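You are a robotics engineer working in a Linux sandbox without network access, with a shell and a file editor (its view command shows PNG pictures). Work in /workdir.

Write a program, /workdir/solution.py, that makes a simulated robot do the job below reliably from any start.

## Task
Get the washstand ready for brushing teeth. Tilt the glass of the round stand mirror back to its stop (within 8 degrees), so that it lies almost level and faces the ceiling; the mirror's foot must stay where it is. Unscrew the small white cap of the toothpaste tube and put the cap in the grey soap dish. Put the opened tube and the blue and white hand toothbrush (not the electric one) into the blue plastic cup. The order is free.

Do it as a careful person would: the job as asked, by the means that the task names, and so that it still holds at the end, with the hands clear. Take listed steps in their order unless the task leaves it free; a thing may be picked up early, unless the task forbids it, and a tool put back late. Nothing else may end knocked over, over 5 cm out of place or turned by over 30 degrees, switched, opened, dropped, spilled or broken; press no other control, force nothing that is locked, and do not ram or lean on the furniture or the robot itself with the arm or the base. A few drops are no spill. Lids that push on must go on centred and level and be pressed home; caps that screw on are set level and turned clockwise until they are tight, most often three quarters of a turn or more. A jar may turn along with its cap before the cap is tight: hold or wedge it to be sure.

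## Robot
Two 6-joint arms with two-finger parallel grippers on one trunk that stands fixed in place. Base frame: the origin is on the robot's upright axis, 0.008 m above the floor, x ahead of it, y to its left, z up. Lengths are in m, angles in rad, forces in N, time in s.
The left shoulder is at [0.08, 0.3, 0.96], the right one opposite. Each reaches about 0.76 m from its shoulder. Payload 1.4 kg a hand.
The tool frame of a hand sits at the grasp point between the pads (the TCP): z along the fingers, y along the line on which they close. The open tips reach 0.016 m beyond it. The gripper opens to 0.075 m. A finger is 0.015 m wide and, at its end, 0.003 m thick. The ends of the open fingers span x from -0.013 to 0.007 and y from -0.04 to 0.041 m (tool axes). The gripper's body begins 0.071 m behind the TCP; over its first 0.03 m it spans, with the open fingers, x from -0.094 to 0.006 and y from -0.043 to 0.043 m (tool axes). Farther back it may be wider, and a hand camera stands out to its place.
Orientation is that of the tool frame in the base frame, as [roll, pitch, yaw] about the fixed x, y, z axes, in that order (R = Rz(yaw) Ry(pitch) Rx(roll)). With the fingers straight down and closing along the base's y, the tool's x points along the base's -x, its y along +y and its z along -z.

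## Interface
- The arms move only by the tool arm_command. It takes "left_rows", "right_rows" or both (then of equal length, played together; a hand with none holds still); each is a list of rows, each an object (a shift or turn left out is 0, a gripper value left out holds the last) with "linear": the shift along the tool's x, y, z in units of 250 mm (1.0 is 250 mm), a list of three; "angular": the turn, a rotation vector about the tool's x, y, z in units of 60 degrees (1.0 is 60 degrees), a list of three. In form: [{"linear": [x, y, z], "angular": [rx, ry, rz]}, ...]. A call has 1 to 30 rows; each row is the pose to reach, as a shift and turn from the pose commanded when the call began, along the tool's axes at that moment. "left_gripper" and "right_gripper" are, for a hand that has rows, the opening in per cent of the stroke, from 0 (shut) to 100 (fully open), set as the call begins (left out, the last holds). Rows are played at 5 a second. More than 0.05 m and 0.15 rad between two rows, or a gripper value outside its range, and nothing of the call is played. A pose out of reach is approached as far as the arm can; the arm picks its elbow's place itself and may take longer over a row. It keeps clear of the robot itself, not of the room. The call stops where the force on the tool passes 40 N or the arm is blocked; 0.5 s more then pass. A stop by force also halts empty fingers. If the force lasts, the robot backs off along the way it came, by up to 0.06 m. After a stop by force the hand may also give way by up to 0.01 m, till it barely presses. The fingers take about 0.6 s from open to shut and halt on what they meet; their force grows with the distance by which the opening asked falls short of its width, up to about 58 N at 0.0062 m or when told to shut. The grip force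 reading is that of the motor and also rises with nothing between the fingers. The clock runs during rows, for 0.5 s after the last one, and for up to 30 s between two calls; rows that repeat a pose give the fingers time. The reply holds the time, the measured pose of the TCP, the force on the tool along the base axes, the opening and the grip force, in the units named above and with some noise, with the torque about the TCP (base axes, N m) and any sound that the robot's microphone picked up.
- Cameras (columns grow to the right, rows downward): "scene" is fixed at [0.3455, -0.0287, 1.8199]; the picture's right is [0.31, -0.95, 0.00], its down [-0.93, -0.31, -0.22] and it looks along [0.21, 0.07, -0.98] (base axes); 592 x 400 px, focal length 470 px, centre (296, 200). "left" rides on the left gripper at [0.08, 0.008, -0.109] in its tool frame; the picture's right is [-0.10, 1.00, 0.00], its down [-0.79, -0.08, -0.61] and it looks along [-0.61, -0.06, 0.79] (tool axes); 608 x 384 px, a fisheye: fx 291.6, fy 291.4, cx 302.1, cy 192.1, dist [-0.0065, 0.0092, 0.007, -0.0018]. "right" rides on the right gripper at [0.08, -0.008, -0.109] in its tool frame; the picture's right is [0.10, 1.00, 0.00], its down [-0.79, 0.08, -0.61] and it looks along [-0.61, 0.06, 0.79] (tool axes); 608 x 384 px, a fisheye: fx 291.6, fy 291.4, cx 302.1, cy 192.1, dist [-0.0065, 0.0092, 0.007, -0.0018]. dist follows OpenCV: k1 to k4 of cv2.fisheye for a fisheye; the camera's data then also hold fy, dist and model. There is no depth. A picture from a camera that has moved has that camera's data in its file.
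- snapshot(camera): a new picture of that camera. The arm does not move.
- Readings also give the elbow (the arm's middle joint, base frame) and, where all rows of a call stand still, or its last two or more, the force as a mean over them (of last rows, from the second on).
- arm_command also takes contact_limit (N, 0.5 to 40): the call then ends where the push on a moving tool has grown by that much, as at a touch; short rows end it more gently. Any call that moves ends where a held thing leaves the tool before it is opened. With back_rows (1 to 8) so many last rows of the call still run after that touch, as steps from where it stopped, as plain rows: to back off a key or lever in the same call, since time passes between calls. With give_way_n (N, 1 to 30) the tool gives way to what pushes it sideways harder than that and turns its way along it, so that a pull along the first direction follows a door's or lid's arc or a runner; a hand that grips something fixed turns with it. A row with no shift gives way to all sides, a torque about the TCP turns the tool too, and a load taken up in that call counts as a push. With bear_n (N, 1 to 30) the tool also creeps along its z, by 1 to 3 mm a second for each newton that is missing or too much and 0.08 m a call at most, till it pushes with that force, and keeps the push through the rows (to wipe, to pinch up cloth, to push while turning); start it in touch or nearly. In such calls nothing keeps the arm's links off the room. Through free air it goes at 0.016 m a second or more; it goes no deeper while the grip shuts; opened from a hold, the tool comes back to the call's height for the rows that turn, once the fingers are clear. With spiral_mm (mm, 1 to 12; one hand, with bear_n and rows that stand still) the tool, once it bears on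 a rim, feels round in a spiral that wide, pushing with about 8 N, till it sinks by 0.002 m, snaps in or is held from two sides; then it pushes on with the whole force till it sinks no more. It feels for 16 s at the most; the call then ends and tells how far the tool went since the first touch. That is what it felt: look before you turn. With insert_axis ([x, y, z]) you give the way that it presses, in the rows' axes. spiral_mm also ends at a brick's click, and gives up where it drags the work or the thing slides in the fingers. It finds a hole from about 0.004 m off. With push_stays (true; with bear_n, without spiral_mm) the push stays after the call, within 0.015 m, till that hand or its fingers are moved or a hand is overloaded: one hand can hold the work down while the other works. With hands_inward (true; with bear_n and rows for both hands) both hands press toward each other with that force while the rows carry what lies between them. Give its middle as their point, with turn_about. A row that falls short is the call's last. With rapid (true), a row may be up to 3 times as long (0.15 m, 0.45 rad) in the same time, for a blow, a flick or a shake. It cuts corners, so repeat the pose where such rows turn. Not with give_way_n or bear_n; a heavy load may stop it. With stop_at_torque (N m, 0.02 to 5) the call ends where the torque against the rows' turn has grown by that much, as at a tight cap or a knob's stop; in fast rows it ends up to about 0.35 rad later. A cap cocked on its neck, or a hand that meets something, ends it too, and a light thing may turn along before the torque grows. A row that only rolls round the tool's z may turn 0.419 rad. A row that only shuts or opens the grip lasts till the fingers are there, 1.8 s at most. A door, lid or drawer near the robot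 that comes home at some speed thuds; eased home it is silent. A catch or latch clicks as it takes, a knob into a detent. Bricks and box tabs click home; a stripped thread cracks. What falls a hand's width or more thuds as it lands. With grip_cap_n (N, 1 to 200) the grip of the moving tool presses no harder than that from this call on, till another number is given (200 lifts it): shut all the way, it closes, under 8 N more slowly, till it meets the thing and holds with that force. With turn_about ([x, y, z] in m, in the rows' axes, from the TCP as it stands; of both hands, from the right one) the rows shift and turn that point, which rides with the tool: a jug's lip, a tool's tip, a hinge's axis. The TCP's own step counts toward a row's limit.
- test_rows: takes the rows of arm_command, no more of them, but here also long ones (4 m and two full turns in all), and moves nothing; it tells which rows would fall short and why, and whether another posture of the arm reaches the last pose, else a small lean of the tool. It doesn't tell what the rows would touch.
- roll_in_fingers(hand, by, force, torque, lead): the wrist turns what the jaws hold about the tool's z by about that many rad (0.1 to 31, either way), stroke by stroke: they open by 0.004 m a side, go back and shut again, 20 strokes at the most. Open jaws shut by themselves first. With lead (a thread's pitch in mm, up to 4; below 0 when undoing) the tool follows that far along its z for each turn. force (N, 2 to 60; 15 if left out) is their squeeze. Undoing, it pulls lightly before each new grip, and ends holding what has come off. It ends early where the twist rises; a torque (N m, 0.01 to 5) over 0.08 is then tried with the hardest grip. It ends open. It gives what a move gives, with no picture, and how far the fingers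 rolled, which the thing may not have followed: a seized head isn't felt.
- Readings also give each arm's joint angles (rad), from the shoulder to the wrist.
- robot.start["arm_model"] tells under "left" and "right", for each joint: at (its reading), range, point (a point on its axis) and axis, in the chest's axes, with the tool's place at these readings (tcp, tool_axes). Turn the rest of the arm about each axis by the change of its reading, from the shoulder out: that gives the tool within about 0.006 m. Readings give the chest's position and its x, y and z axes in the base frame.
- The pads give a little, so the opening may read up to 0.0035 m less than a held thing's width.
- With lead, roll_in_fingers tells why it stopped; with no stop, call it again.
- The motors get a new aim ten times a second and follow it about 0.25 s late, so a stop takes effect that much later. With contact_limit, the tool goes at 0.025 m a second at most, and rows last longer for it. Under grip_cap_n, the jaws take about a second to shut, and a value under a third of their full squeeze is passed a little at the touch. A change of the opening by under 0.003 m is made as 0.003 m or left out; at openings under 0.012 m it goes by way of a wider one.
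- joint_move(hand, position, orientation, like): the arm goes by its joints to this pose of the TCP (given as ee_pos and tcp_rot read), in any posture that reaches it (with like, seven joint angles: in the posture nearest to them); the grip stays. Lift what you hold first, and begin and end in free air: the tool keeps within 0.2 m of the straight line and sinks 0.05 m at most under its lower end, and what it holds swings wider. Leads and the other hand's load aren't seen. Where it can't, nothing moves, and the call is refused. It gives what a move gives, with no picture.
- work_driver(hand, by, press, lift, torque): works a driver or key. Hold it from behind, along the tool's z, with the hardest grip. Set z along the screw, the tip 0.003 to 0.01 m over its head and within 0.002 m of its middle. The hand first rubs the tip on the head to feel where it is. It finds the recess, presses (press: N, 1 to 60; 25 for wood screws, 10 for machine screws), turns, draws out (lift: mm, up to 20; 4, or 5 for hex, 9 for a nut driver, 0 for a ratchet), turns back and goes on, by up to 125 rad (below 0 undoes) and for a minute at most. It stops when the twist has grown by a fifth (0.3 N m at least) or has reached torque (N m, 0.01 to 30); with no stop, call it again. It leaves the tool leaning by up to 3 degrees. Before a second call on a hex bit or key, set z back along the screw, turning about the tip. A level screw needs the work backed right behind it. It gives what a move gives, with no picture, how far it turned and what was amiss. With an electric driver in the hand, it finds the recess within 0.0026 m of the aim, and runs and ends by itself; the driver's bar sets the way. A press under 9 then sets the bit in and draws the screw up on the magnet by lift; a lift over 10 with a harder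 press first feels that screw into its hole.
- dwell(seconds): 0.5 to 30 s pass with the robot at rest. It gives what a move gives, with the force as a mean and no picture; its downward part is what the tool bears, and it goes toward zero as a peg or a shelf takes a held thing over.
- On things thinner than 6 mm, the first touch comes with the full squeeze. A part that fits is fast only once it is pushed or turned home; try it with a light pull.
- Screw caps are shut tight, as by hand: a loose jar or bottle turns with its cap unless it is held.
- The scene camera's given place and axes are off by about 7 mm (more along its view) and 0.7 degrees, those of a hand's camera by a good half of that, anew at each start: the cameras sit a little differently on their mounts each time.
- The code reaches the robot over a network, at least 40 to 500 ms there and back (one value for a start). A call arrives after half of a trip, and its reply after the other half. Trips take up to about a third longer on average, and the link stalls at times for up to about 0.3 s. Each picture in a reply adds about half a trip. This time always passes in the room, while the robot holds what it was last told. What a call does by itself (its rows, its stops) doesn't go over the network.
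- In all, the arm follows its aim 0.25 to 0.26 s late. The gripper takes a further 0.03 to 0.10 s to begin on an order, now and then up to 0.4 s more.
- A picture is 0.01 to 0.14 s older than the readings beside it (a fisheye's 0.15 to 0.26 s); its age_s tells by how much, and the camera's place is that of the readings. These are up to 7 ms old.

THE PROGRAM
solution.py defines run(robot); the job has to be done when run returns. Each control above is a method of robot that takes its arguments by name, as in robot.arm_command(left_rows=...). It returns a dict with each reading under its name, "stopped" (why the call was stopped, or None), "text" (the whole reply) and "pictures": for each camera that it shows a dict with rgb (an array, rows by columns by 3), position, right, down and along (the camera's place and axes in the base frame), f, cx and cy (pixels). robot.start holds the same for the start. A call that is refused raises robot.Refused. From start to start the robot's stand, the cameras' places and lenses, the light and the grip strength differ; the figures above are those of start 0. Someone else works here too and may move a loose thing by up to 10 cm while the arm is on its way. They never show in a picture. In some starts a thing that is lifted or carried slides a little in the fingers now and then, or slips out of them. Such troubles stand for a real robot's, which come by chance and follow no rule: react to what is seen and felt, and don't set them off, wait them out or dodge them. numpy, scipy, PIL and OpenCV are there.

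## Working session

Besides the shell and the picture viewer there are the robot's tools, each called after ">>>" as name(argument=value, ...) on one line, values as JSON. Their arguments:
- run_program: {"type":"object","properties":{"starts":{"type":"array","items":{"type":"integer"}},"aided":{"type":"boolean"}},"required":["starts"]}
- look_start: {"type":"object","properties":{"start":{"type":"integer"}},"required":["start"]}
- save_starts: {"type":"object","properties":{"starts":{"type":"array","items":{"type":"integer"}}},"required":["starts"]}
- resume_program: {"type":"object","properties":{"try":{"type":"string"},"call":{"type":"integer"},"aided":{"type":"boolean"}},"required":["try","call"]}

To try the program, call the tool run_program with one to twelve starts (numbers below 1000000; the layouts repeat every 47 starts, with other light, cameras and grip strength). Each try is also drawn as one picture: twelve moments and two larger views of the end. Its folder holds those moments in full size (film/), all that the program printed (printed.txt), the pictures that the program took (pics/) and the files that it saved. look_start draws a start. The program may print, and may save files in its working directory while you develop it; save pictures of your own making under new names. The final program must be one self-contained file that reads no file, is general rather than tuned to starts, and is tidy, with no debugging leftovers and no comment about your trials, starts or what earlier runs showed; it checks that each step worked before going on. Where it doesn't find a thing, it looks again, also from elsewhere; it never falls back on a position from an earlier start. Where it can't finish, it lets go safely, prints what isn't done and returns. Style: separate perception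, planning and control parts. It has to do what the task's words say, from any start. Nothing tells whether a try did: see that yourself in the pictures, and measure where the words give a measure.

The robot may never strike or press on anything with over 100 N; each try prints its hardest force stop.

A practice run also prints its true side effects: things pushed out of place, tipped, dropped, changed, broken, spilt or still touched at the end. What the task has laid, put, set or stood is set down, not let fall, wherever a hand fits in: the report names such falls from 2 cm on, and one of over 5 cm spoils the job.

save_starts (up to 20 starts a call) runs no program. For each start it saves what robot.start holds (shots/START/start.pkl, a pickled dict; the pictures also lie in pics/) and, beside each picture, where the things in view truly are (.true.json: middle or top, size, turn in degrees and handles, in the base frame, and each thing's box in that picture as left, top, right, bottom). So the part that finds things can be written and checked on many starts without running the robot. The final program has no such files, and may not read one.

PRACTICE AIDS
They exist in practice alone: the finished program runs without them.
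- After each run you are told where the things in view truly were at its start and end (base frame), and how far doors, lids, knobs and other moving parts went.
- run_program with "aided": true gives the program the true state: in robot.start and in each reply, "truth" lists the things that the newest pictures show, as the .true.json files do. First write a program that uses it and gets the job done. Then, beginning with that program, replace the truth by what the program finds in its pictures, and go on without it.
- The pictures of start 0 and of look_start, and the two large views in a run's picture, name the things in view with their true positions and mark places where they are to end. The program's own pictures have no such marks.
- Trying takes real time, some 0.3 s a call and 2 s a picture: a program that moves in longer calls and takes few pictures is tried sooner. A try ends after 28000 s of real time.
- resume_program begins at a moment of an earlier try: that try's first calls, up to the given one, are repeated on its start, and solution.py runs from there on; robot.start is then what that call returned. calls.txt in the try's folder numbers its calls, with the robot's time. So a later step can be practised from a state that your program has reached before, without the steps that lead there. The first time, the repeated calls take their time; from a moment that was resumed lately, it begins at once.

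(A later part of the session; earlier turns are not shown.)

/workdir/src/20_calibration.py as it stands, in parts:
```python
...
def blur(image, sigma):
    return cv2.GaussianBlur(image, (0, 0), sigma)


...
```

>>> run_program(starts=[72,73,74,75,76,77])

```text
start 72: the program ran to its end; ended at 500 s after 285 calls; force stops 0; side effects: none; picture: runs/017_start72/film.png
truly, at the start (base frame, m): tilting mirror glass middle [0.588, 0.218, 0.903], turned to 0.0 degrees (shut 0.0, open 80.0); spare toothbrush middle [0.521, -0.12, 0.793], turned -84.0 degrees; plastic cup middle [0.678, -0.285, 0.835], turned -174.0 degrees; toothpaste tube middle [0.594, -0.049, 0.79], turned 173.0 degrees; stand mirror middle [0.588, 0.218, 0.844], turned -174.0 degrees; toothpaste tube cap middle [0.585, -0.127, 0.795], turned 173.0 degrees; soap dish middle [0.674, -0.145, 0.797], turned -174.0 degrees; right top drawer middle [0.721, -0.431, 0.637], slid to 0.0 (shut 0.0, open 0.38); saturday lid middle [0.835, -0.269, 0.811], turned to -0.0 degrees (shut 0.0, open 115.0); friday lid middle [0.832, -0.239, 0.811], turned to -0.0 degrees (shut 0.0, open 115.0); sunday lid middle [0.838, -0.299, 0.811], turned to -0.0 degrees (shut 0.0, open 115.0); thursday lid middle [0.829, -0.21, 0.811], turned to -0.0 degrees (shut 0.0, open 115.0); nail brush middle [0.823, -0.421, 0.802], turned -154.0 degrees
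truly, at the end (base frame, m): tilting mirror glass middle [0.588, 0.218, 0.903], turned to 80.0 degrees (shut 0.0, open 80.0); spare toothbrush middle [0.673, -0.258, 0.875], turned 130.0 degrees; plastic cup middle [0.675, -0.284, 0.835], turned -174.0 degrees; toothpaste tube middle [0.652, -0.289, 0.867], turned 100.0 degrees; stand mirror middle [0.588, 0.218, 0.844], turned -174.0 degrees
truly, parts that move: tilting mirror glass turns from 0 (shut) to 80 (open) degrees: 0 at the start, 0 to 80 on the way, 80 at the end; right top drawer slides from 0 (shut) to 380 (open) mm: 0 at the start, 0 to 0 on the way, 0 at the end; saturday lid turns from 0 (shut) to 115 (open) degrees: -0 at the start, -0 to -0 on the way, -0 at the end; friday lid turns from 0 (shut) to 115 (open) degrees: -0 at the start, -0 to -0 on the way, -0 at the end; sunday lid turns from 0 (shut) to 115 (open) degrees: -0 at the start, -0 to -0 on the way, -0 at the end; thursday lid turns from 0 (shut) to 115 (open) degrees: -0 at the start, -0 to -0 on the way, -0 at the end; monday lid turns from 0 (shut) to 115 (open) degrees: -0 at the start, -0 to -0 on the way, -0 at the end; wednesday lid turns from 0 (shut) to 115 (open) degrees: -0 at the start, -0 to -0 on the way, -0 at the end
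The washstand is ready.

start 73: the program ran to its end; ended at 594 s after 333 calls; force stops 0; side effects: none; picture: runs/017_start73/film.png
truly, at the start (base frame, m): tilting mirror glass middle [0.599, 0.259, 0.893], turned to 0.0 degrees (shut 0.0, open 80.0); spare toothbrush middle [0.524, -0.078, 0.784], turned -86.0 degrees; plastic cup middle [0.677, -0.246, 0.825], turned -176.0 degrees; toothpaste tube middle [0.599, -0.008, 0.781], turned 172.0 degrees; stand mirror middle [0.599, 0.259, 0.835], turned -176.0 degrees; toothpaste tube cap middle [0.588, -0.086, 0.786], turned 172.0 degrees; soap dish middle [0.677, -0.106, 0.787], turned -176.0 degrees; right top drawer middle [0.717, -0.393, 0.628], slid to 0.0 (shut 0.0, open 0.38); nail brush middle [0.818, -0.386, 0.792], turned -156.0 degrees; sunday lid middle [0.836, -0.264, 0.801], turned to -0.0 degrees (shut 0.0, open 115.0); saturday lid middle [0.834, -0.234, 0.801], turned to -0.0 degrees (shut 0.0, open 115.0)
truly, at the end (base frame, m): tilting mirror glass middle [0.599, 0.259, 0.893], turned to 80.0 degrees (shut 0.0, open 80.0); spare toothbrush middle [0.674, -0.271, 0.874], turned -86.0 degrees; plastic cup middle [0.677, -0.246, 0.825], turned -176.0 degrees; toothpaste tube middle [0.693, -0.229, 0.858], turned -46.0 degrees; stand mirror middle [0.599, 0.259, 0.835], turned -176.0 degrees
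truly, parts that move: tilting mirror glass turns from 0 (shut) to 80 (open) degrees: 0 at the start, 0 to 80 on the way, 80 at the end; right top drawer slides from 0 (shut) to 380 (open) mm: 0 at the start, 0 to 0 on the way, 0 at the end; sunday lid turns from 0 (shut) to 115 (open) degrees: -0 at the start, -0 to -0 on the way, -0 at the end; saturday lid turns from 0 (shut) to 115 (open) degrees: -0 at the start, -0 to -0 on the way, -0 at the end; monday lid turns from 0 (shut) to 115 (open) degrees: -0 at the start, -0 to -0 on the way, -0 at the end; tuesday lid turns from 0 (shut) to 115 (open) degrees: -0 at the start, -0 to -0 on the way, -0 at the end; friday lid turns from 0 (shut) to 115 (open) degrees: -0 at the start, -0 to -0 on the way, -0 at the end; thursday lid turns from 0 (shut) to 115 (open) degrees: -0 at the start, -0 to -0 on the way, -0 at the end
Setback: a move ended early: stopped in row 6 (right hand): the held thing left the tool; the commanded pose is now the measured one
Setback: the brush was not seen at its place
The washstand is ready.

start 74: the program ran to its end; ended at 468 s after 277 calls; force stops 0; side effects: none; picture: runs/017_start74/film.png
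truly, at the start (base frame, m): tilting mirror glass middle [0.598, 0.35, 0.9], turned to 0.0 degrees (shut 0.0, open 80.0); spare toothbrush middle [0.534, 0.011, 0.79], turned -84.0 degrees; plastic cup middle [0.693, -0.153, 0.832], turned -174.0 degrees; toothpaste tube middle [0.607, 0.082, 0.788], turned 174.0 degrees; toothpaste tube cap middle [0.598, 0.005, 0.793], turned 174.0 degrees; soap dish middle [0.688, -0.013, 0.794], turned -174.0 degrees; right top drawer middle [0.737, -0.298, 0.634], slid to 0.0 (shut 0.0, open 0.38); stand mirror middle [0.598, 0.35, 0.841], turned -174.0 degrees; nail brush middle [0.839, -0.288, 0.799], turned -154.0 degrees
truly, at the end (base frame, m): tilting mirror glass middle [0.598, 0.35, 0.9], turned to 80.0 degrees (shut 0.0, open 80.0); spare toothbrush middle [0.674, -0.141, 0.87], turned 161.0 degrees; plastic cup middle [0.693, -0.153, 0.832], turned -174.0 degrees; toothpaste tube middle [0.676, -0.168, 0.864], turned -47.0 degrees; stand mirror middle [0.598, 0.35, 0.841], turned -174.0 degrees
truly, parts that move: tilting mirror glass turns from 0 (shut) to 80 (open) degrees: 0 at the start, 0 to 80 on the way, 80 at the end; right top drawer slides from 0 (shut) to 380 (open) mm: 0 at the start, 0 to 0 on the way, 0 at the end; monday lid turns from 0 (shut) to 115 (open) degrees: -0 at the start, -0 to -0 on the way, -0 at the end; tuesday lid turns from 0 (shut) to 115 (open) degrees: -0 at the start, -0 to -0 on the way, -0 at the end; wednesday lid turns from 0 (shut) to 115 (open) degrees: -0 at the start, -0 to -0 on the way, -0 at the end; thursday lid turns from 0 (shut) to 115 (open) degrees: -0 at the start, -0 to -0 on the way, -0 at the end; friday lid turns from 0 (shut) to 115 (open) degrees: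 -0 at the start, -0 to -0 on the way, -0 at the end; sunday lid turns from 0 (shut) to 115 (open) degrees: -0 at the start, -0 to -0 on the way, -0 at the end
The washstand is ready.

start 75: the program ran to its end; ended at 583 s after 306 calls; force stops 0; side effects: none; picture: runs/017_start75/film.png
truly, at the start (base frame, m): tilting mirror glass middle [0.615, 0.311, 0.905], turned to 0.0 degrees (shut 0.0, open 80.0); spare toothbrush middle [0.549, -0.028, 0.795], turned -84.0 degrees; plastic cup middle [0.707, -0.192, 0.837], turned -174.0 degrees; toothpaste tube middle [0.622, 0.043, 0.793], turned 173.0 degrees; stand mirror middle [0.615, 0.311, 0.846], turned -174.0 degrees; toothpaste tube cap middle [0.613, -0.034, 0.798], turned 173.0 degrees; soap dish middle [0.702, -0.052, 0.799], turned -174.0 degrees; right top drawer middle [0.75, -0.338, 0.639], slid to 0.0 (shut 0.0, open 0.38)
truly, at the end (base frame, m): tilting mirror glass middle [0.615, 0.31, 0.905], turned to 80.0 degrees (shut 0.0, open 80.0); spare toothbrush middle [0.693, -0.17, 0.879], turned 160.0 degrees; plastic cup middle [0.705, -0.192, 0.837], turned -174.0 degrees; toothpaste tube middle [0.693, -0.2, 0.864], turned -54.0 degrees; stand mirror middle [0.615, 0.31, 0.846], turned -173.0 degrees
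truly, parts that move: tilting mirror glass turns from 0 (shut) to 80 (open) degrees: 0 at the start, 0 to 80 on the way, 80 at the end; right top drawer slides from 0 (shut) to 380 (open) mm: 0 at the start, 0 to 0 on the way, 0 at the end; monday lid turns from 0 (shut) to 115 (open) degrees: -0 at the start, -0 to -0 on the way, -0 at the end; tuesday lid turns from 0 (shut) to 115 (open) degrees: -0 at the start, -0 to -0 on the way, -0 at the end; wednesday lid turns from 0 (shut) to 115 (open) degrees: -0 at the start, -0 to -0 on the way, -0 at the end; thursday lid turns from 0 (shut) to 115 (open) degrees: -0 at the start, -0 to -0 on the way, -0 at the end; sunday lid turns from 0 (shut) to 115 (open) degrees: -0 at the start, -0 to -0 on the way, -0 at the end; saturday lid turns from 0 (shut) to 115 (open) degrees: -0 at the start, -0 to -0 on the way, -0 at the end
Setback: the brush was not seen at its place
The washstand is ready.

start 76: the program ran to its end; ended at 511 s after 282 calls; force stops 0; side effects: none; picture: runs/017_start76/film.png
truly, at the start (base frame, m): tilting mirror glass middle [0.655, 0.138, 0.904], turned to 0.0 degrees (shut 0.0, open 80.0); spare toothbrush middle [0.52, -0.179, 0.794], turned -96.0 degrees; plastic cup middle [0.639, -0.373, 0.836], turned 174.0 degrees; toothpaste tube middle [0.606, -0.125, 0.792], turned 161.0 degrees; toothpaste tube cap middle [0.581, -0.199, 0.797], turned 161.0 degrees; soap dish middle [0.664, -0.235, 0.798], turned 174.0 degrees; stand mirror middle [0.655, 0.138, 0.845], turned 174.0 degrees; friday lid middle [0.799, -0.361, 0.812], turned to -0.0 degrees (shut 0.0, open 115.0); thursday lid middle [0.802, -0.331, 0.812], turned to -0.0 degrees (shut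 0.0, open 115.0); saturday lid middle [0.795, -0.39, 0.812], turned to -0.0 degrees (shut 0.0, open 115.0); wednesday lid middle [0.805, -0.301, 0.812], turned to -0.0 degrees (shut 0.0, open 115.0); right top drawer middle [0.651, -0.525, 0.638], slid to 0.0 (shut 0.0, open 0.38); weekly pill box middle [0.805, -0.331, 0.798], turned 174.0 degrees; sunday lid middle [0.792, -0.42, 0.812], turned to -0.0 degrees (shut 0.0, open 115.0); tuesday lid middle [0.808, -0.271, 0.812], turned to -0.0 degrees (shut 0.0, open 115.0); monday lid middle [0.812, -0.241, 0.812], turned to -0.0 degrees (shut 0.0, open 115.0)
truly, at the end (base frame, m): tilting mirror glass middle [0.654, 0.138, 0.904], turned to 80.0 degrees (shut 0.0, open 80.0); spare toothbrush middle [0.629, -0.397, 0.883], turned -130.0 degrees; plastic cup middle [0.639, -0.373, 0.836], turned 174.0 degrees; toothpaste tube middle [0.619, -0.364, 0.868], turned -113.0 degrees; toothpaste tube cap middle [0.626, -0.229, 0.803], turned 93.0 degrees
truly, parts that move: tilting mirror glass turns from 0 (shut) to 80 (open) degrees: 0 at the start, 0 to 80 on the way, 80 at the end; friday lid turns from 0 (shut) to 115 (open) degrees: -0 at the start, -0 to -0 on the way, -0 at the end; thursday lid turns from 0 (shut) to 115 (open) degrees: -0 at the start, -0 to -0 on the way, -0 at the end; saturday lid turns from 0 (shut) to 115 (open) degrees: -0 at the start, -0 to -0 on the way, -0 at the end; wednesday lid turns from 0 (shut) to 115 (open) degrees: -0 at the start, -0 to -0 on the way, -0 at the end; right top drawer slides from 0 (shut) to 380 (open) mm: 0 at the start, 0 to 0 on the way, 0 at the end; sunday lid turns from 0 (shut) to 115 (open) degrees: -0 at the start, -0 to -0 on the way, -0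 at the end; tuesday lid turns from 0 (shut) to 115 (open) degrees: -0 at the start, -0 to -0 on the way, -0 at the end
The washstand is ready.

start 77: the program ran to its end; ended at 489 s after 253 calls; force stops 0; side effects: none; picture: runs/017_start77/film.png
truly, at the start (base frame, m): tilting mirror glass middle [0.533, 0.337, 0.895], turned to 0.0 degrees (shut 0.0, open 80.0); spare toothbrush middle [0.461, 0.0, 0.785], turned -85.0 degrees; plastic cup middle [0.615, -0.168, 0.827], turned -175.0 degrees; toothpaste tube middle [0.535, 0.07, 0.783], turned 172.0 degrees; toothpaste tube cap middle [0.524, -0.008, 0.787], turned 172.0 degrees; right top drawer middle [0.655, -0.314, 0.629], slid to 0.0 (shut 0.0, open 0.38); soap dish middle [0.613, -0.028, 0.789], turned -175.0 degrees; nail brush middle [0.757, -0.307, 0.794], turned -155.0 degrees; sunday lid middle [0.774, -0.185, 0.803], turned to -0.0 degrees (shut 0.0, open 115.0); stand mirror middle [0.533, 0.337, 0.836], turned -175.0 degrees; saturday lid middle [0.771, -0.155, 0.803], turned to -0.0 degrees (shut 0.0, open 115.0); friday lid middle [0.769, -0.125, 0.803], turned to -0.0 degrees (shut 0.0, open 115.0); thursday lid middle [0.766, -0.095, 0.803], turned to -0.0 degrees (shut 0.0, open 115.0); left top drawer middle [0.57, 0.721, 0.629], slid to 0.0 (shut 0.0, open 0.38); weekly pill box middle [0.769, -0.095, 0.789], turned -175.0 degrees; wednesday lid middle [0.764, -0.065, 0.803], turned to -0.0 degrees (shut 0.0, open 115.0)
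truly, at the end (base frame, m): tilting mirror glass middle [0.534, 0.337, 0.895], turned to 80.0 degrees (shut 0.0, open 80.0); spare toothbrush middle [0.61, -0.193, 0.875], turned -92.0 degrees; plastic cup middle [0.615, -0.168, 0.827], turned -175.0 degrees; toothpaste tube middle [0.596, -0.154, 0.859], turned 55.0 degrees; stand mirror middle [0.534, 0.337, 0.836], turned -175.0 degrees
truly, parts that move: tilting mirror glass turns from 0 (shut) to 80 (open) degrees: 0 at the start, 0 to 80 on the way, 80 at the end; right top drawer slides from 0 (shut) to 380 (open) mm: 0 at the start, 0 to 0 on the way, 0 at the end; sunday lid turns from 0 (shut) to 115 (open) degrees: -0 at the start, -0 to -0 on the way, -0 at the end; saturday lid turns from 0 (shut) to 115 (open) degrees: -0 at the start, -0 to -0 on the way, -0 at the end; friday lid turns from 0 (shut) to 115 (open) degrees: -0 at the start, -0 to -0 on the way, -0 at the end; thursday lid turns from 0 (shut) to 115 (open) degrees: -0 at the start, -0 to -0 on the way, -0 at the end; left top drawer slides from 0 (shut) to 380 (open) mm: 0 at the start, 0 to 0 on the way, 0 at the end; wednesday lid turns from 0 (shut) to 115 (open) degrees: -0 at the start, -0 to -0 on the way, -0 at the end
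The washstand is ready.
```

```bash
cd /workdir && ls runs/017_start72 runs/017_start72/film && ls runs/017_start72/pics | tail -12 && cat dev/lib.py | head -40
```

```text
runs/017_start72:
calls.txt
film
film.png
pics
printed.txt
solution.py

runs/017_start72/film:
00_0s.png
01_59s.png
02_95s.png
03_124s.png
04_161s.png
05_208s.png
06_268s.png
07_323s.png
08_394s.png
09_425s.png
10_463s.png
11_500s.png
300_right.json
300_right.png
301_left.json
301_left.png
302_scene.json
302_scene.png
305_right.json
305_right.png
306_left.json
306_left.png
307_scene.json
307_scene.png
import glob as _g
from common import *
for _f in sorted(_g.glob('/workdir/src/[0-8]*.py')): exec(compile(open(_f).read(),_f,'exec'))
def states2(k,n):
    log=pickle.load(open(f'/workdir/runs/{k:03d}_start{n}/log.pkl','rb'));S=[];cur={}
    for nm,kw,r in log:
        cur=dict(cur);cur.update(r);cur['call']=nm;cur['kw']=kw;S.append(cur)
    return S
def readpose(s,h): return make_pose(Rotation.from_euler('xyz',s[h+'_tcp_rot']).as_matrix(),s[h+'_ee_pos'])
def newcal(s):
    return Calibration(View('scene',s['pictures']['scene']).read_pose,{h:inverse(readpose(s,h))@View(h,s['pictures'][h]).read_pose for h in HANDS})
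def crop(v,p,half=60,zoom=3,im=None):
    c=v.project(np.array(p,float));im=v.rgb if im is None else im
    return cv2.resize(cv2.getRectSubPix(im,(2*half,2*half),tuple(map(float,c.round()-0.5))),None,fx=zoom,fy=zoom,interpolation=cv2.INTER_CUBIC)
def show(ims,cols=2): save('/workdir/pics/z.png',sheet(ims,cols))
def euler_pose(t):
    "axis of a tube from its truth: yaw of its x axis and tilt of its z"
    return t['yaw'],t['tilt']
def tube_truth(T,zhint=EZ):
    c,k=np.array(T['toothpaste tube']['centre']),np.array(T['toothpaste tube cap']['centre']);x=unit(k-c);y=unit(np.cross(zhint,x))
    return make_pose(np.c_[x,y,np.cross(x,y)],c-0.079*x)
def truth_at(k,n):
    "truth accumulated up to the next scene picture, for every view"
    S=states2(k,n);T=dict(truth(n)) if n<60 else {};acc={}
    for i,s in enumerate(S):
        if s['call']=='snapshot':
            T=dict(T);T.update({t['name']:t for t in s.get('truth',[])});acc[i]=T
            j=i-1
            while S[j]['call']=='snapshot': acc[j]=T;j-=1
    return acc
def tube_true(T,hint):
    t=T['toothpaste tube'];c,k=np.array(t['centre']),np.array(T['toothpaste tube cap']['centre']);x=unit(k-c)
    if abs(np.linalg.norm(k-c)-0.08)>0.006:
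        x=axis(hint,0);x=heading(bearing(x))*np.sin(t['tilt']*DEG)+EZ*np.cos(t['tilt']*DEG)
    y=unit(np.cross(x,heading((t['yaw']+90)*DEG)))
    if abs(x@heading((t['yaw']+90)*DEG))>0.97: y=unit(np.cross(axis(hint,2),x))
    y*=np.sign(y@axis(hint,1))
    return make_pose(np.c_[x,y,np.cross(x,y)],c-0.079*x)
def held(v,name):
    for h,(l,hold,w) in v.kw['loads'].items():
```

View /workdir/runs/017_start73/film.png

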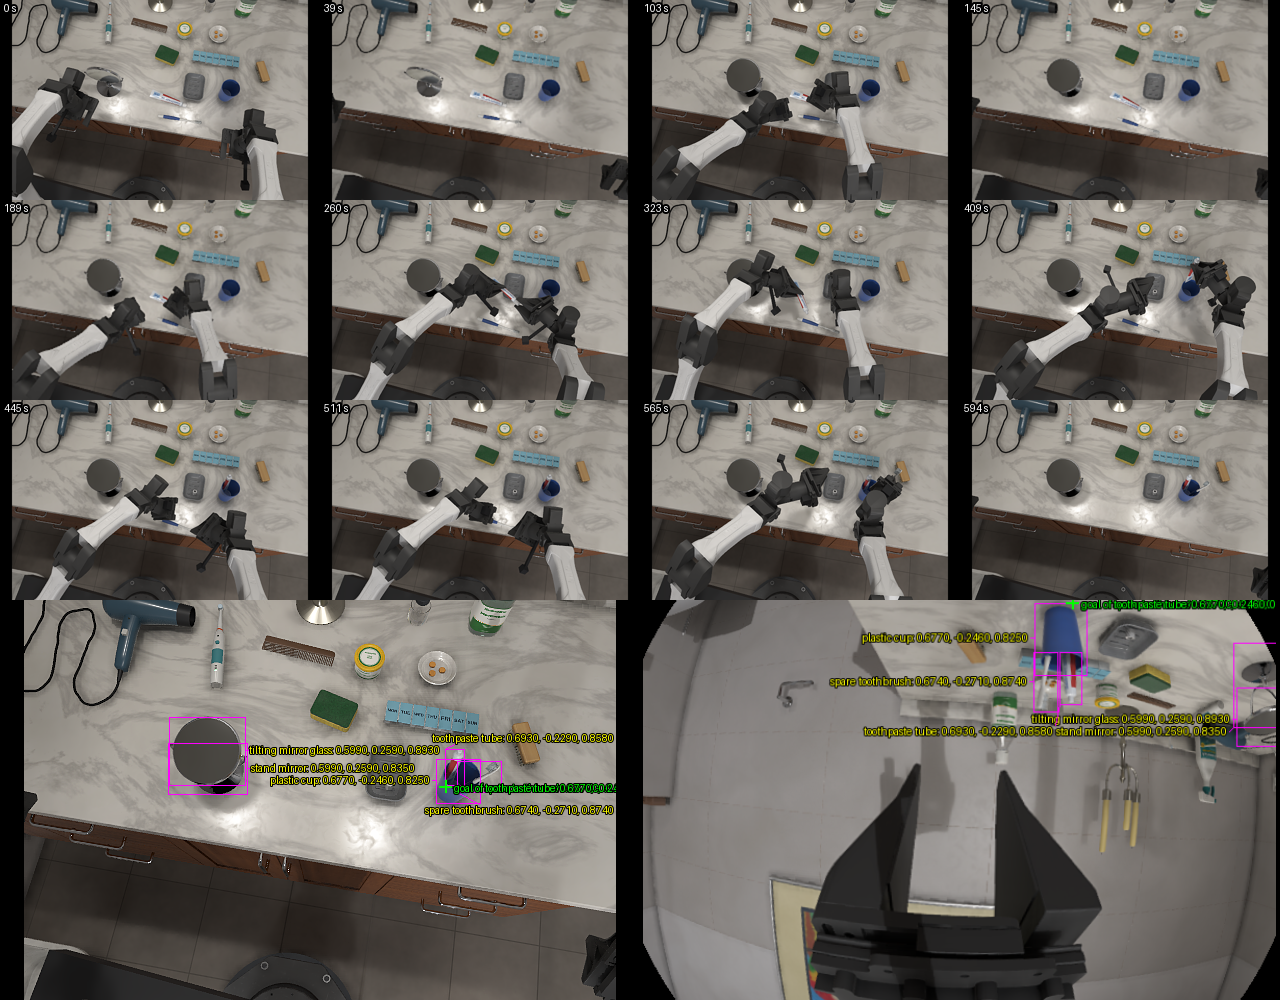

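```bash
cd /workdir && cat > dev/ends.py <<'E'
import sys,glob,cv2,numpy as np,json
ims=[]
for d in sorted(sum([glob.glob(f'/workdir/runs/{int(k):03d}_start*') for k in sys.argv[1:]],[])):
    im=cv2.imread(sorted(glob.glob(d+'/film/*.png'))[-1])
    f=im.astype(float);b=((f[...,0]>1.5*f[...,1])&(f[...,0]>2*f[...,2])&(f[...,0]>35)).astype(np.float32)
    b[:, :200]=0;b[:60]=0
    y,x=np.unravel_index(cv2.blur(b,(31,31)).argmax(),b.shape)
    c=cv2.getRectSubPix(im,(170,110),(float(x)-30,float(y)))
    c=cv2.resize(c,None,fx=2.6,fy=2.6,interpolation=cv2.INTER_CUBIC)
    cv2.putText(c,d.split('/')[-1],(4,16),0,0.55,(0,255,255),2);ims.append(c)
while len(ims)%3: ims.append(0*ims[0])
cv2.imwrite('/workdir/pics/z.png',np.vstack([np.hstack(ims[i:i+3]) for i in range(0,len(ims),3)]))
E
python3 dev/ends.py 17; sed -n 55,80p runs/017_start73/calls.txt | cut -c1-200
```

```text
55 108.6 s arm_command
56 109.6 s arm_command
57 110.6 s arm_command
58 112.0 s arm_command
59 113.0 s arm_command
60 114.0 s arm_command
61 115.0 s arm_command
62 116.0 s arm_command
63 117.0 s arm_command
64 118.2 s arm_command
65 121.4 s arm_command
66 122.6 s dwell
67 125.3 s arm_command
68 125.4 s snapshot
69 125.5 s snapshot
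70 125.7 s snapshot
71 130.5 s arm_command
72 134.6 s arm_command
73 135.3 s joint_move
74 137.9 s dwell
75 139.3 s arm_command
76 140.8 s arm_command
77 145.3 s arm_command
78 149.8 s arm_command
79 153.9 s arm_command
80 154.0 s snapshot
```

View /workdir/pics/z.png

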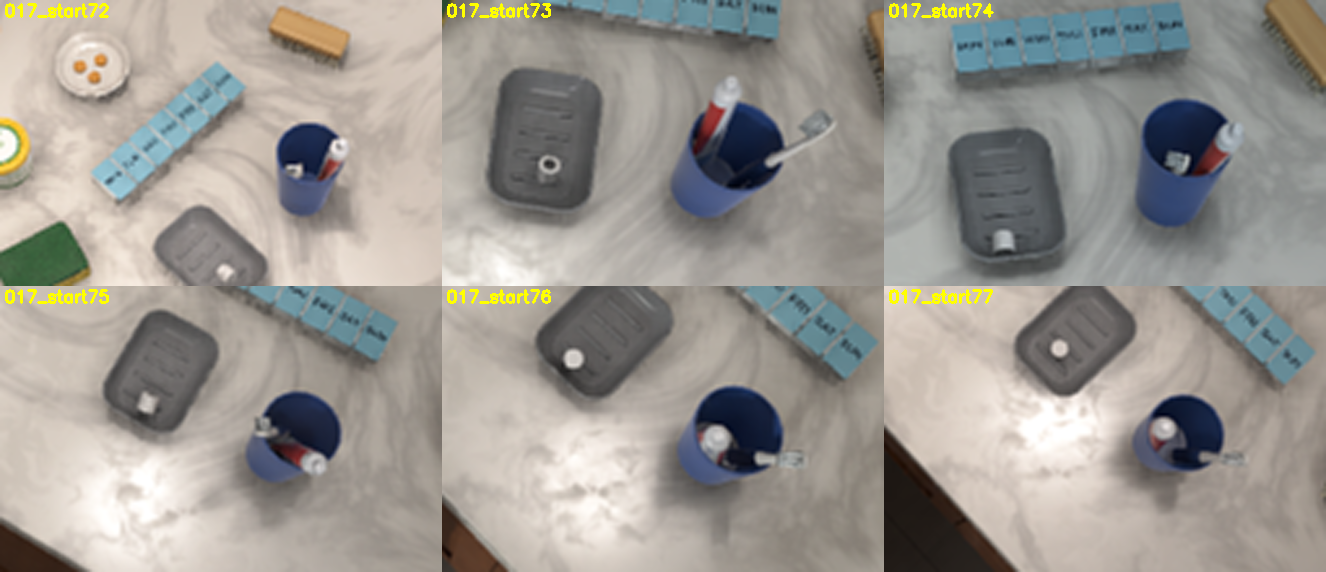

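```bash
cd /workdir && (nohup sh -c 'for i in $(seq 1 2000); do free -m | awk "NR==2{print \$3, \$7}"; sleep 2; done' > /tmp/mem.log 2>&1 &) ; md5sum solution.py
```

```text
43f7beaa3160e7df6bb2599b44bcf19f  solution.py
```

>>> run_program(starts=[78,79,80,81,82,83,84,85])

```text
start 78: the program ran to its end; ended at 479 s after 273 calls; force stops 0; side effects: none; picture: runs/018_start78/film.png
truly, at the start (base frame, m): tilting mirror glass middle [0.593, 0.191, 0.89], turned to 0.0 degrees (shut 0.0, open 80.0); spare toothbrush middle [0.468, -0.131, 0.78], turned -94.0 degrees; plastic cup middle [0.593, -0.321, 0.822], turned 176.0 degrees; toothpaste tube middle [0.552, -0.074, 0.777], turned 163.0 degrees; toothpaste tube cap middle [0.529, -0.148, 0.782], turned 163.0 degrees; stand mirror middle [0.593, 0.191, 0.831], turned 176.0 degrees; soap dish middle [0.614, -0.182, 0.784], turned 176.0 degrees; saturday lid middle [0.75, -0.333, 0.797], turned to -0.0 degrees (shut 0.0, open 115.0); friday lid middle [0.752, -0.303, 0.797], turned to -0.0 degrees (shut 0.0, open 115.0); sunday lid middle [0.748, -0.363, 0.797], turned to -0.0 degrees (shut 0.0, open 115.0); thursday lid middle [0.755, -0.273, 0.797], turned to -0.0 degrees (shut 0.0, open 115.0); wednesday lid middle [0.757, -0.243, 0.797], turned to -0.0 degrees (shut 0.0, open 115.0); nail brush middle [0.711, -0.481, 0.789], turned -164.0 degrees; weekly pill box middle [0.758, -0.273, 0.784], turned 176.0 degrees; right top drawer middle [0.61, -0.472, 0.624], slid to 0.0 (shut 0.0, open 0.38); tuesday lid middle [0.759, -0.213, 0.797], turned to -0.0 degrees (shut 0.0, open 115.0)
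truly, at the end (base frame, m): tilting mirror glass middle [0.593, 0.191, 0.89], turned to 80.0 degrees (shut 0.0, open 80.0); spare toothbrush middle [0.564, -0.314, 0.87], turned 151.0 degrees; plastic cup middle [0.593, -0.321, 0.822], turned 175.0 degrees; toothpaste tube middle [0.607, -0.325, 0.849], turned -107.0 degrees
truly, parts that move: tilting mirror glass turns from 0 (shut) to 80 (open) degrees: 0 at the start, 0 to 80 on the way, 80 at the end; saturday lid turns from 0 (shut) to 115 (open) degrees: -0 at the start, -0 to -0 on the way, -0 at the end; friday lid turns from 0 (shut) to 115 (open) degrees: -0 at the start, -0 to -0 on the way, -0 at the end; sunday lid turns from 0 (shut) to 115 (open) degrees: -0 at the start, -0 to -0 on the way, -0 at the end; thursday lid turns from 0 (shut) to 115 (open) degrees: -0 at the start, -0 to -0 on the way, -0 at the end; wednesday lid turns from 0 (shut) to 115 (open) degrees: -0 at the start, -0 to -0 on the way, -0 at the end; right top drawer slides from 0 (shut) to 380 (open) mm: 0 at the start, 0 to 0 on the way, 0 at the end; tuesday lid turns from 0 (shut) to 115 (open) degrees: -0 at the start, -0 to -0 on the way, -0 at the end
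The washstand is ready.

start 79: the program ran to its end; ended at 469 s after 257 calls; force stops 0; side effects: none; picture: runs/018_start79/film.png
truly, at the start (base frame, m): tilting mirror glass middle [0.632, 0.149, 0.894], turned to 0.0 degrees (shut 0.0, open 80.0); spare toothbrush middle [0.501, -0.17, 0.784], turned -95.0 degrees; plastic cup middle [0.623, -0.363, 0.826], turned 175.0 degrees; toothpaste tube middle [0.586, -0.115, 0.781], turned 162.0 degrees; toothpaste tube cap middle [0.562, -0.189, 0.786], turned 162.0 degrees; soap dish middle [0.646, -0.224, 0.788], turned 175.0 degrees; stand mirror middle [0.632, 0.149, 0.835], turned 175.0 degrees; friday lid middle [0.782, -0.348, 0.801], turned to -0.0 degrees (shut 0.0, open 115.0); thursday lid middle [0.785, -0.318, 0.801], turned to -0.0 degrees (shut 0.0, open 115.0); saturday lid middle [0.779, -0.378, 0.801], turned to -0.0 degrees (shut 0.0, open 115.0); wednesday lid middle [0.788, -0.288, 0.801], turned to -0.0 degrees (shut 0.0, open 115.0); sunday lid middle [0.777, -0.407, 0.801], turned to -0.0 degrees (shut 0.0, open 115.0); weekly pill box middle [0.788, -0.318, 0.788], turned 175.0 degrees; tuesday lid middle [0.791, -0.258, 0.801], turned to -0.0 degrees (shut 0.0, open 115.0); monday lid middle [0.794, -0.228, 0.801], turned to -0.0 degrees (shut 0.0, open 115.0); right top drawer middle [0.637, -0.514, 0.628], slid to 0.0 (shut 0.0, open 0.38)
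truly, at the end (base frame, m): tilting mirror glass middle [0.632, 0.149, 0.894], turned to 80.0 degrees (shut 0.0, open 80.0); spare toothbrush middle [0.602, -0.386, 0.87], turned -145.0 degrees; plastic cup middle [0.623, -0.362, 0.826], turned 175.0 degrees; toothpaste tube middle [0.607, -0.345, 0.858], turned -133.0 degrees
truly, parts that move: tilting mirror glass turns from 0 (shut) to 80 (open) degrees: 0 at the start, 0 to 80 on the way, 80 at the end; friday lid turns from 0 (shut) to 115 (open) degrees: -0 at the start, -0 to -0 on the way, -0 at the end; thursday lid turns from 0 (shut) to 115 (open) degrees: -0 at the start, -0 to -0 on the way, -0 at the end; saturday lid turns from 0 (shut) to 115 (open) degrees: -0 at the start, -0 to -0 on the way, -0 at the end; wednesday lid turns from 0 (shut) to 115 (open) degrees: -0 at the start, -0 to -0 on the way, -0 at the end; sunday lid turns from 0 (shut) to 115 (open) degrees: -0 at the start, -0 to -0 on the way, -0 at the end; tuesday lid turns from 0 (shut) to 115 (open) degrees: -0 at the start, -0 to -0 on the way, -0 at the end; monday lid turns from 0 (shut) to 115 (open) degrees: -0 at the start, -0 to -0 on the way, -0 at the end
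The washstand is ready.

start 80: the program ran to its end; ended at 554 s after 282 calls; force stops 0; side effects: none; picture: runs/018_start80/film.png
truly, at the start (base frame, m): tilting mirror glass middle [0.607, 0.286, 0.907], turned to 0.0 degrees (shut 0.0, open 80.0); spare toothbrush middle [0.525, -0.049, 0.798], turned -87.0 degrees; plastic cup middle [0.675, -0.221, 0.839], turned -177.0 degrees; toothpaste tube middle [0.601, 0.019, 0.795], turned 171.0 degrees; stand mirror middle [0.607, 0.286, 0.848], turned -177.0 degrees; toothpaste tube cap middle [0.589, -0.059, 0.8], turned 171.0 degrees; soap dish middle [0.677, -0.081, 0.801], turned -177.0 degrees; right top drawer middle [0.711, -0.369, 0.641], slid to 0.0 (shut 0.0, open 0.38); nail brush middle [0.813, -0.364, 0.806], turned -157.0 degrees; sunday lid middle [0.833, -0.243, 0.815], turned to -0.0 degrees (shut 0.0, open 115.0); saturday lid middle [0.831, -0.213, 0.815], turned to -0.0 degrees (shut 0.0, open 115.0)
truly, at the end (base frame, m): tilting mirror glass middle [0.609, 0.285, 0.907], turned to 80.0 degrees (shut 0.0, open 80.0); spare toothbrush middle [0.656, -0.24, 0.886], turned -154.0 degrees; plastic cup middle [0.674, -0.221, 0.839], turned -177.0 degrees; toothpaste tube middle [0.661, -0.202, 0.872], turned 39.0 degrees; stand mirror middle [0.609, 0.285, 0.848], turned -175.0 degrees
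truly, parts that move: tilting mirror glass turns from 0 (shut) to 80 (open) degrees: 0 at the start, 0 to 80 on the way, 80 at the end; right top drawer slides from 0 (shut) to 380 (open) mm: 0 at the start, 0 to 0 on the way, 0 at the end; sunday lid turns from 0 (shut) to 115 (open) degrees: -0 at the start, -0 to -0 on the way, -0 at the end; saturday lid turns from 0 (shut) to 115 (open) degrees: -0 at the start, -0 to -0 on the way, -0 at the end; monday lid turns from 0 (shut) to 115 (open) degrees: -0 at the start, -0 to -0 on the way, -0 at the end; tuesday lid turns from 0 (shut) to 115 (open) degrees: -0 at the start, -0 to -0 on the way, -0 at the end; wednesday lid turns from 0 (shut) to 115 (open) degrees: -0 at the start, -0 to -0 on the way, -0 at the end; friday lid turns from 0 (shut) to 115 (open) degrees: -0 at the start, -0 to -0 on the way, -0 at the end
Setback: the brush was not seen at its place
The washstand is ready.

start 81: the program ran to its end; ended at 572 s after 296 calls; force stops 0; side effects: none; picture: runs/018_start81/film.png
truly, at the start (base frame, m): tilting mirror glass middle [0.622, 0.178, 0.895], turned to 0.0 degrees (shut 0.0, open 80.0); spare toothbrush middle [0.509, -0.147, 0.786], turned -92.0 degrees; plastic cup middle [0.642, -0.333, 0.827], turned 178.0 degrees; toothpaste tube middle [0.591, -0.087, 0.783], turned 165.0 degrees; toothpaste tube cap middle [0.571, -0.163, 0.788], turned 165.0 degrees; stand mirror middle [0.622, 0.178, 0.837], turned 178.0 degrees; soap dish middle [0.657, -0.193, 0.789], turned 178.0 degrees; right top drawer middle [0.664, -0.483, 0.63], slid to 0.0 (shut 0.0, open 0.38); friday lid middle [0.8, -0.309, 0.803], turned to -0.0 degrees (shut 0.0, open 115.0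); saturday lid middle [0.799, -0.339, 0.803], turned to -0.0 degrees (shut 0.0, open 115.0); thursday lid middle [0.801, -0.279, 0.803], turned to -0.0 degrees (shut 0.0, open 115.0); sunday lid middle [0.798, -0.369, 0.803], turned to -0.0 degrees (shut 0.0, open 115.0); wednesday lid middle [0.802, -0.249, 0.803], turned to -0.0 degrees (shut 0.0, open 115.0); weekly pill box middle [0.804, -0.279, 0.789], turned 178.0 degrees; nail brush middle [0.766, -0.488, 0.794], turned -162.0 degrees; tuesday lid middle [0.804, -0.219, 0.803], turned to -0.0 degrees (shut 0.0, open 115.0)
truly, at the end (base frame, m): tilting mirror glass middle [0.622, 0.179, 0.895], turned to 80.0 degrees (shut 0.0, open 80.0); spare toothbrush middle [0.625, -0.312, 0.869], turned 163.0 degrees; plastic cup middle [0.638, -0.333, 0.827], turned 175.0 degrees; toothpaste tube middle [0.625, -0.34, 0.854], turned -58.0 degrees
truly, parts that move: tilting mirror glass turns from 0 (shut) to 80 (open) degrees: 0 at the start, 0 to 80 on the way, 80 at the end; right top drawer slides from 0 (shut) to 380 (open) mm: 0 at the start, 0 to 0 on the way, 0 at the end; friday lid turns from 0 (shut) to 115 (open) degrees: -0 at the start, -0 to -0 on the way, -0 at the end; saturday lid turns from 0 (shut) to 115 (open) degrees: -0 at the start, -0 to -0 on the way, -0 at the end; thursday lid turns from 0 (shut) to 115 (open) degrees: -0 at the start, -0 to -0 on the way, -0 at the end; sunday lid turns from 0 (shut) to 115 (open) degrees: -0 at the start, -0 to -0 on the way, -0 at the end; wednesday lid turns from 0 (shut) to 115 (open) degrees: -0 at the start, -0 to -0 on the way, -0 at the end; tuesday lid turns from 0 (shut) to 115 (open) degrees: -0 at the start, -0 to -0 on the way,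 -0 at the end
Setback: a move ended early: stopped in row 10 (left hand): the held thing left the tool; the commanded pose is now the measured one
The washstand is ready.

start 82: the program ran to its end; ended at 598 s after 312 calls; force stops 0; side effects: none; picture: runs/018_start82/film.png
truly, at the start (base frame, m): tilting mirror glass middle [0.618, 0.274, 0.902], turned to 0.0 degrees (shut 0.0, open 80.0); spare toothbrush middle [0.525, -0.059, 0.793], turned -89.0 degrees; plastic cup middle [0.669, -0.235, 0.834], turned -179.0 degrees; toothpaste tube middle [0.603, 0.006, 0.79], turned 169.0 degrees; stand mirror middle [0.618, 0.274, 0.843], turned -179.0 degrees; toothpaste tube cap middle [0.588, -0.07, 0.795], turned 169.0 degrees; soap dish middle [0.676, -0.095, 0.796], turned -179.0 degrees; right top drawer middle [0.7, -0.384, 0.636], slid to 0.0 (shut 0.0, open 0.38); nail brush middle [0.802, -0.383, 0.801], turned -159.0 degrees; sunday lid middle [0.827, -0.262, 0.81], turned to -0.0 degrees (shut 0.0, open 115.0); saturday lid middle [0.826, -0.232, 0.81], turned to -0.0 degrees (shut 0.0, open 115.0); friday lid middle [0.825, -0.202, 0.81], turned to -0.0 degrees (shut 0.0, open 115.0)
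truly, at the end (base frame, m): tilting mirror glass middle [0.618, 0.274, 0.902], turned to 80.0 degrees (shut 0.0, open 80.0); spare toothbrush middle [0.668, -0.204, 0.881], turned 92.0 degrees; plastic cup middle [0.669, -0.235, 0.834], turned -179.0 degrees; toothpaste tube middle [0.649, -0.247, 0.867], turned 116.0 degrees; stand mirror middle [0.618, 0.274, 0.843], turned -179.0 degrees
truly, parts that move: tilting mirror glass turns from 0 (shut) to 80 (open) degrees: 0 at the start, 0 to 80 on the way, 80 at the end; right top drawer slides from 0 (shut) to 380 (open) mm: 0 at the start, 0 to 0 on the way, 0 at the end; sunday lid turns from 0 (shut) to 115 (open) degrees: -0 at the start, -0 to -0 on the way, -0 at the end; saturday lid turns from 0 (shut) to 115 (open) degrees: -0 at the start, -0 to -0 on the way, -0 at the end; friday lid turns from 0 (shut) to 115 (open) degrees: -0 at the start, -0 to -0 on the way, -0 at the end; monday lid turns from 0 (shut) to 115 (open) degrees: -0 at the start, -0 to -0 on the way, -0 at the end; tuesday lid turns from 0 (shut) to 115 (open) degrees: -0 at the start, -0 to -0 on the way, -0 at the end; thursday lid turns from 0 (shut) to 115 (open) degrees: -0 at the start, -0 to -0 on the way, -0 at the end
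Setback: the brush was not seen at its place
Setback: a move ended early: stopped in row 10 (left hand): the held thing left the tool; the commanded pose is now the measured one
The washstand is ready.

start 83: the program ran to its end; ended at 466 s after 270 calls; force stops 0; side effects: none; picture: runs/018_start83/film.png
truly, at the start (base frame, m): tilting mirror glass middle [0.596, 0.273, 0.899], turned to 0.0 degrees (shut 0.0, open 80.0); spare toothbrush middle [0.535, -0.067, 0.789], turned -83.0 degrees; plastic cup middle [0.696, -0.229, 0.831], turned -173.0 degrees; toothpaste tube middle [0.607, 0.005, 0.787], turned 174.0 degrees; stand mirror middle [0.596, 0.273, 0.84], turned -173.0 degrees; toothpaste tube cap middle [0.599, -0.072, 0.791], turned 174.0 degrees; soap dish middle [0.689, -0.089, 0.793], turned -173.0 degrees; right top drawer middle [0.741, -0.374, 0.633], slid to 0.0 (shut 0.0, open 0.38)
truly, at the end (base frame, m): tilting mirror glass middle [0.596, 0.273, 0.899], turned to 80.0 degrees (shut 0.0, open 80.0); spare toothbrush middle [0.71, -0.213, 0.87], turned 44.0 degrees; plastic cup middle [0.696, -0.229, 0.831], turned -173.0 degrees; toothpaste tube middle [0.675, -0.217, 0.864], turned -119.0 degrees; stand mirror middle [0.596, 0.273, 0.84], turned -173.0 degrees
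truly, parts that move: tilting mirror glass turns from 0 (shut) to 80 (open) degrees: 0 at the start, 0 to 80 on the way, 80 at the end; right top drawer slides from 0 (shut) to 380 (open) mm: 0 at the start, 0 to 0 on the way, 0 at the end; monday lid turns from 0 (shut) to 115 (open) degrees: -0 at the start, -0 to -0 on the way, -0 at the end; tuesday lid turns from 0 (shut) to 115 (open) degrees: -0 at the start, -0 to -0 on the way, -0 at the end; sunday lid turns from 0 (shut) to 115 (open) degrees: -0 at the start, -0 to -0 on the way, -0 at the end; saturday lid turns from 0 (shut) to 115 (open) degrees: -0 at the start, -0 to -0 on the way, -0 at the end; friday lid turns from 0 (shut) to 115 (open) degrees: -0 at the start, -0 to -0 on the way, -0 at the end; thursday lid turns from 0 (shut) to 115 (open) degrees: -0 at the start, -0 to -0 on the way, -0 at the end
The washstand is ready.

start 84: the program ran to its end; ended at 464 s after 268 calls; force stops 0; side effects: none; picture: runs/018_start84/film.png
truly, at the start (base frame, m): tilting mirror glass middle [0.61, 0.271, 0.899], turned to 0.0 degrees (shut 0.0, open 80.0); spare toothbrush middle [0.524, -0.063, 0.79], turned -88.0 degrees; plastic cup middle [0.671, -0.237, 0.831], turned -178.0 degrees; toothpaste tube middle [0.601, 0.004, 0.787], turned 170.0 degrees; stand mirror middle [0.61, 0.271, 0.841], turned -178.0 degrees; toothpaste tube cap middle [0.587, -0.073, 0.792], turned 170.0 degrees; soap dish middle [0.675, -0.096, 0.793], turned -178.0 degrees; right top drawer middle [0.705, -0.385, 0.634], slid to 0.0 (shut 0.0, open 0.38); nail brush middle [0.807, -0.381, 0.798], turned -158.0 degrees; sunday lid middle [0.829, -0.26, 0.807], turned to -0.0 degrees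 (shut 0.0, open 115.0); saturday lid middle [0.828, -0.23, 0.807], turned to -0.0 degrees (shut 0.0, open 115.0); friday lid middle [0.826, -0.2, 0.807], turned to -0.0 degrees (shut 0.0, open 115.0)
truly, at the end (base frame, m): tilting mirror glass middle [0.61, 0.271, 0.899], turned to 80.0 degrees (shut 0.0, open 80.0); spare toothbrush middle [0.662, -0.261, 0.88], turned -113.0 degrees; plastic cup middle [0.669, -0.237, 0.831], turned -177.0 degrees; toothpaste tube middle [0.654, -0.221, 0.864], turned 44.0 degrees; stand mirror middle [0.61, 0.271, 0.841], turned -178.0 degrees
truly, parts that move: tilting mirror glass turns from 0 (shut) to 80 (open) degrees: 0 at the start, 0 to 80 on the way, 80 at the end; right top drawer slides from 0 (shut) to 380 (open) mm: 0 at the start, 0 to 0 on the way, 0 at the end; sunday lid turns from 0 (shut) to 115 (open) degrees: -0 at the start, -0 to -0 on the way, -0 at the end; saturday lid turns from 0 (shut) to 115 (open) degrees: -0 at the start, -0 to -0 on the way, -0 at the end; friday lid turns from 0 (shut) to 115 (open) degrees: -0 at the start, -0 to -0 on the way, -0 at the end; monday lid turns from 0 (shut) to 115 (open) degrees: -0 at the start, -0 to -0 on the way, -0 at the end; tuesday lid turns from 0 (shut) to 115 (open) degrees: -0 at the start, -0 to -0 on the way, -0 at the end; thursday lid turns from 0 (shut) to 115 (open) degrees: -0 at the start, -0 to -0 on the way, -0 at the end
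The washstand is ready.

start 85: the program ran to its end; ended at 502 s after 277 calls; force stops 0; side effects: none; picture: runs/018_start85/film.png
truly, at the start (base frame, m): tilting mirror glass middle [0.627, 0.219, 0.907], turned to 0.0 degrees (shut 0.0, open 80.0); spare toothbrush middle [0.527, -0.112, 0.798], turned -90.0 degrees; plastic cup middle [0.667, -0.291, 0.839], turned -180.0 degrees; toothpaste tube middle [0.607, -0.048, 0.795], turned 168.0 degrees; stand mirror middle [0.627, 0.219, 0.849], turned -180.0 degrees; toothpaste tube cap middle [0.59, -0.125, 0.8], turned 168.0 degrees; soap dish middle [0.677, -0.151, 0.801], turned -180.0 degrees; right top drawer middle [0.696, -0.441, 0.642], slid to 0.0 (shut 0.0, open 0.38); nail brush middle [0.798, -0.441, 0.806], turned -160.0 degrees; saturday lid middle [0.824, -0.291, 0.815], turned to -0.0 degrees (shut 0.0, open 115.0); sunday lid middle [0.824, -0.321, 0.815], turned to -0.0 degrees (shut 0.0, open 115.0); friday lid middle [0.824, -0.261, 0.815], turned to -0.0 degrees (shut 0.0, open 115.0); thursday lid middle [0.824, -0.231, 0.815], turned to -0.0 degrees (shut 0.0, open 115.0); weekly pill box middle [0.827, -0.231, 0.801], turned -180.0 degrees; wednesday lid middle [0.824, -0.201, 0.815], turned to -0.0 degrees (shut 0.0, open 115.0)
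truly, at the end (base frame, m): tilting mirror glass middle [0.627, 0.218, 0.907], turned to 80.0 degrees (shut 0.0, open 80.0); spare toothbrush middle [0.669, -0.316, 0.888], turned -89.0 degrees; plastic cup middle [0.667, -0.291, 0.839], turned -180.0 degrees; toothpaste tube middle [0.656, -0.271, 0.872], turned 27.0 degrees
truly, parts that move: tilting mirror glass turns from 0 (shut) to 80 (open) degrees: 0 at the start, 0 to 80 on the way, 80 at the end; right top drawer slides from 0 (shut) to 380 (open) mm: 0 at the start, 0 to 0 on the way, 0 at the end; saturday lid turns from 0 (shut) to 115 (open) degrees: -0 at the start, -0 to -0 on the way, -0 at the end; sunday lid turns from 0 (shut) to 115 (open) degrees: -0 at the start, -0 to -0 on the way, -0 at the end; friday lid turns from 0 (shut) to 115 (open) degrees: -0 at the start, -0 to -0 on the way, -0 at the end; thursday lid turns from 0 (shut) to 115 (open) degrees: -0 at the start, -0 to -0 on the way, -0 at the end; wednesday lid turns from 0 (shut) to 115 (open) degrees: -0 at the start, -0 to -0 on the way, -0 at the end; tuesday lid turns from 0 (shut) to 115 (open) degrees: -0 at the start, -0 to -0 on the way, -0 at the end
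The washstand is ready.
```

```bash
cd /workdir && sort -n /tmp/mem.log | tail -1; pkill -f "seq 1 2000"; python3 dev/ends.py 18; for s in 81 82; do grep -n joint_move -B3 -A3 runs/018_start$s/calls.txt; ls runs/018_start$s/film; done
```

```text
2107 1877
207-207 398.7 s arm_command
208-208 400.0 s dwell
209-209 403.1 s arm_command
210:210 404.0 s joint_move
211-211 406.7 s dwell
212-212 408.2 s arm_command
213-213 413.5 s arm_command
00_0s.png
01_37s.png
02_95s.png
03_141s.png
04_183s.png
05_250s.png
06_315s.png
07_365s.png
08_452s.png
09_498s.png
10_540s.png
11_572s.png
225-225 430.3 s arm_command
226-226 431.6 s dwell
227-227 434.7 s arm_command
228:228 435.5 s joint_move
229-229 438.2 s dwell
230-230 439.6 s arm_command
231-231 444.3 s arm_command
00_0s.png
01_71s.png
02_102s.png
03_147s.png
04_186s.png
05_273s.png
06_329s.png
07_412s.png
08_458s.png
09_503s.png
10_560s.png
11_598s.png
```

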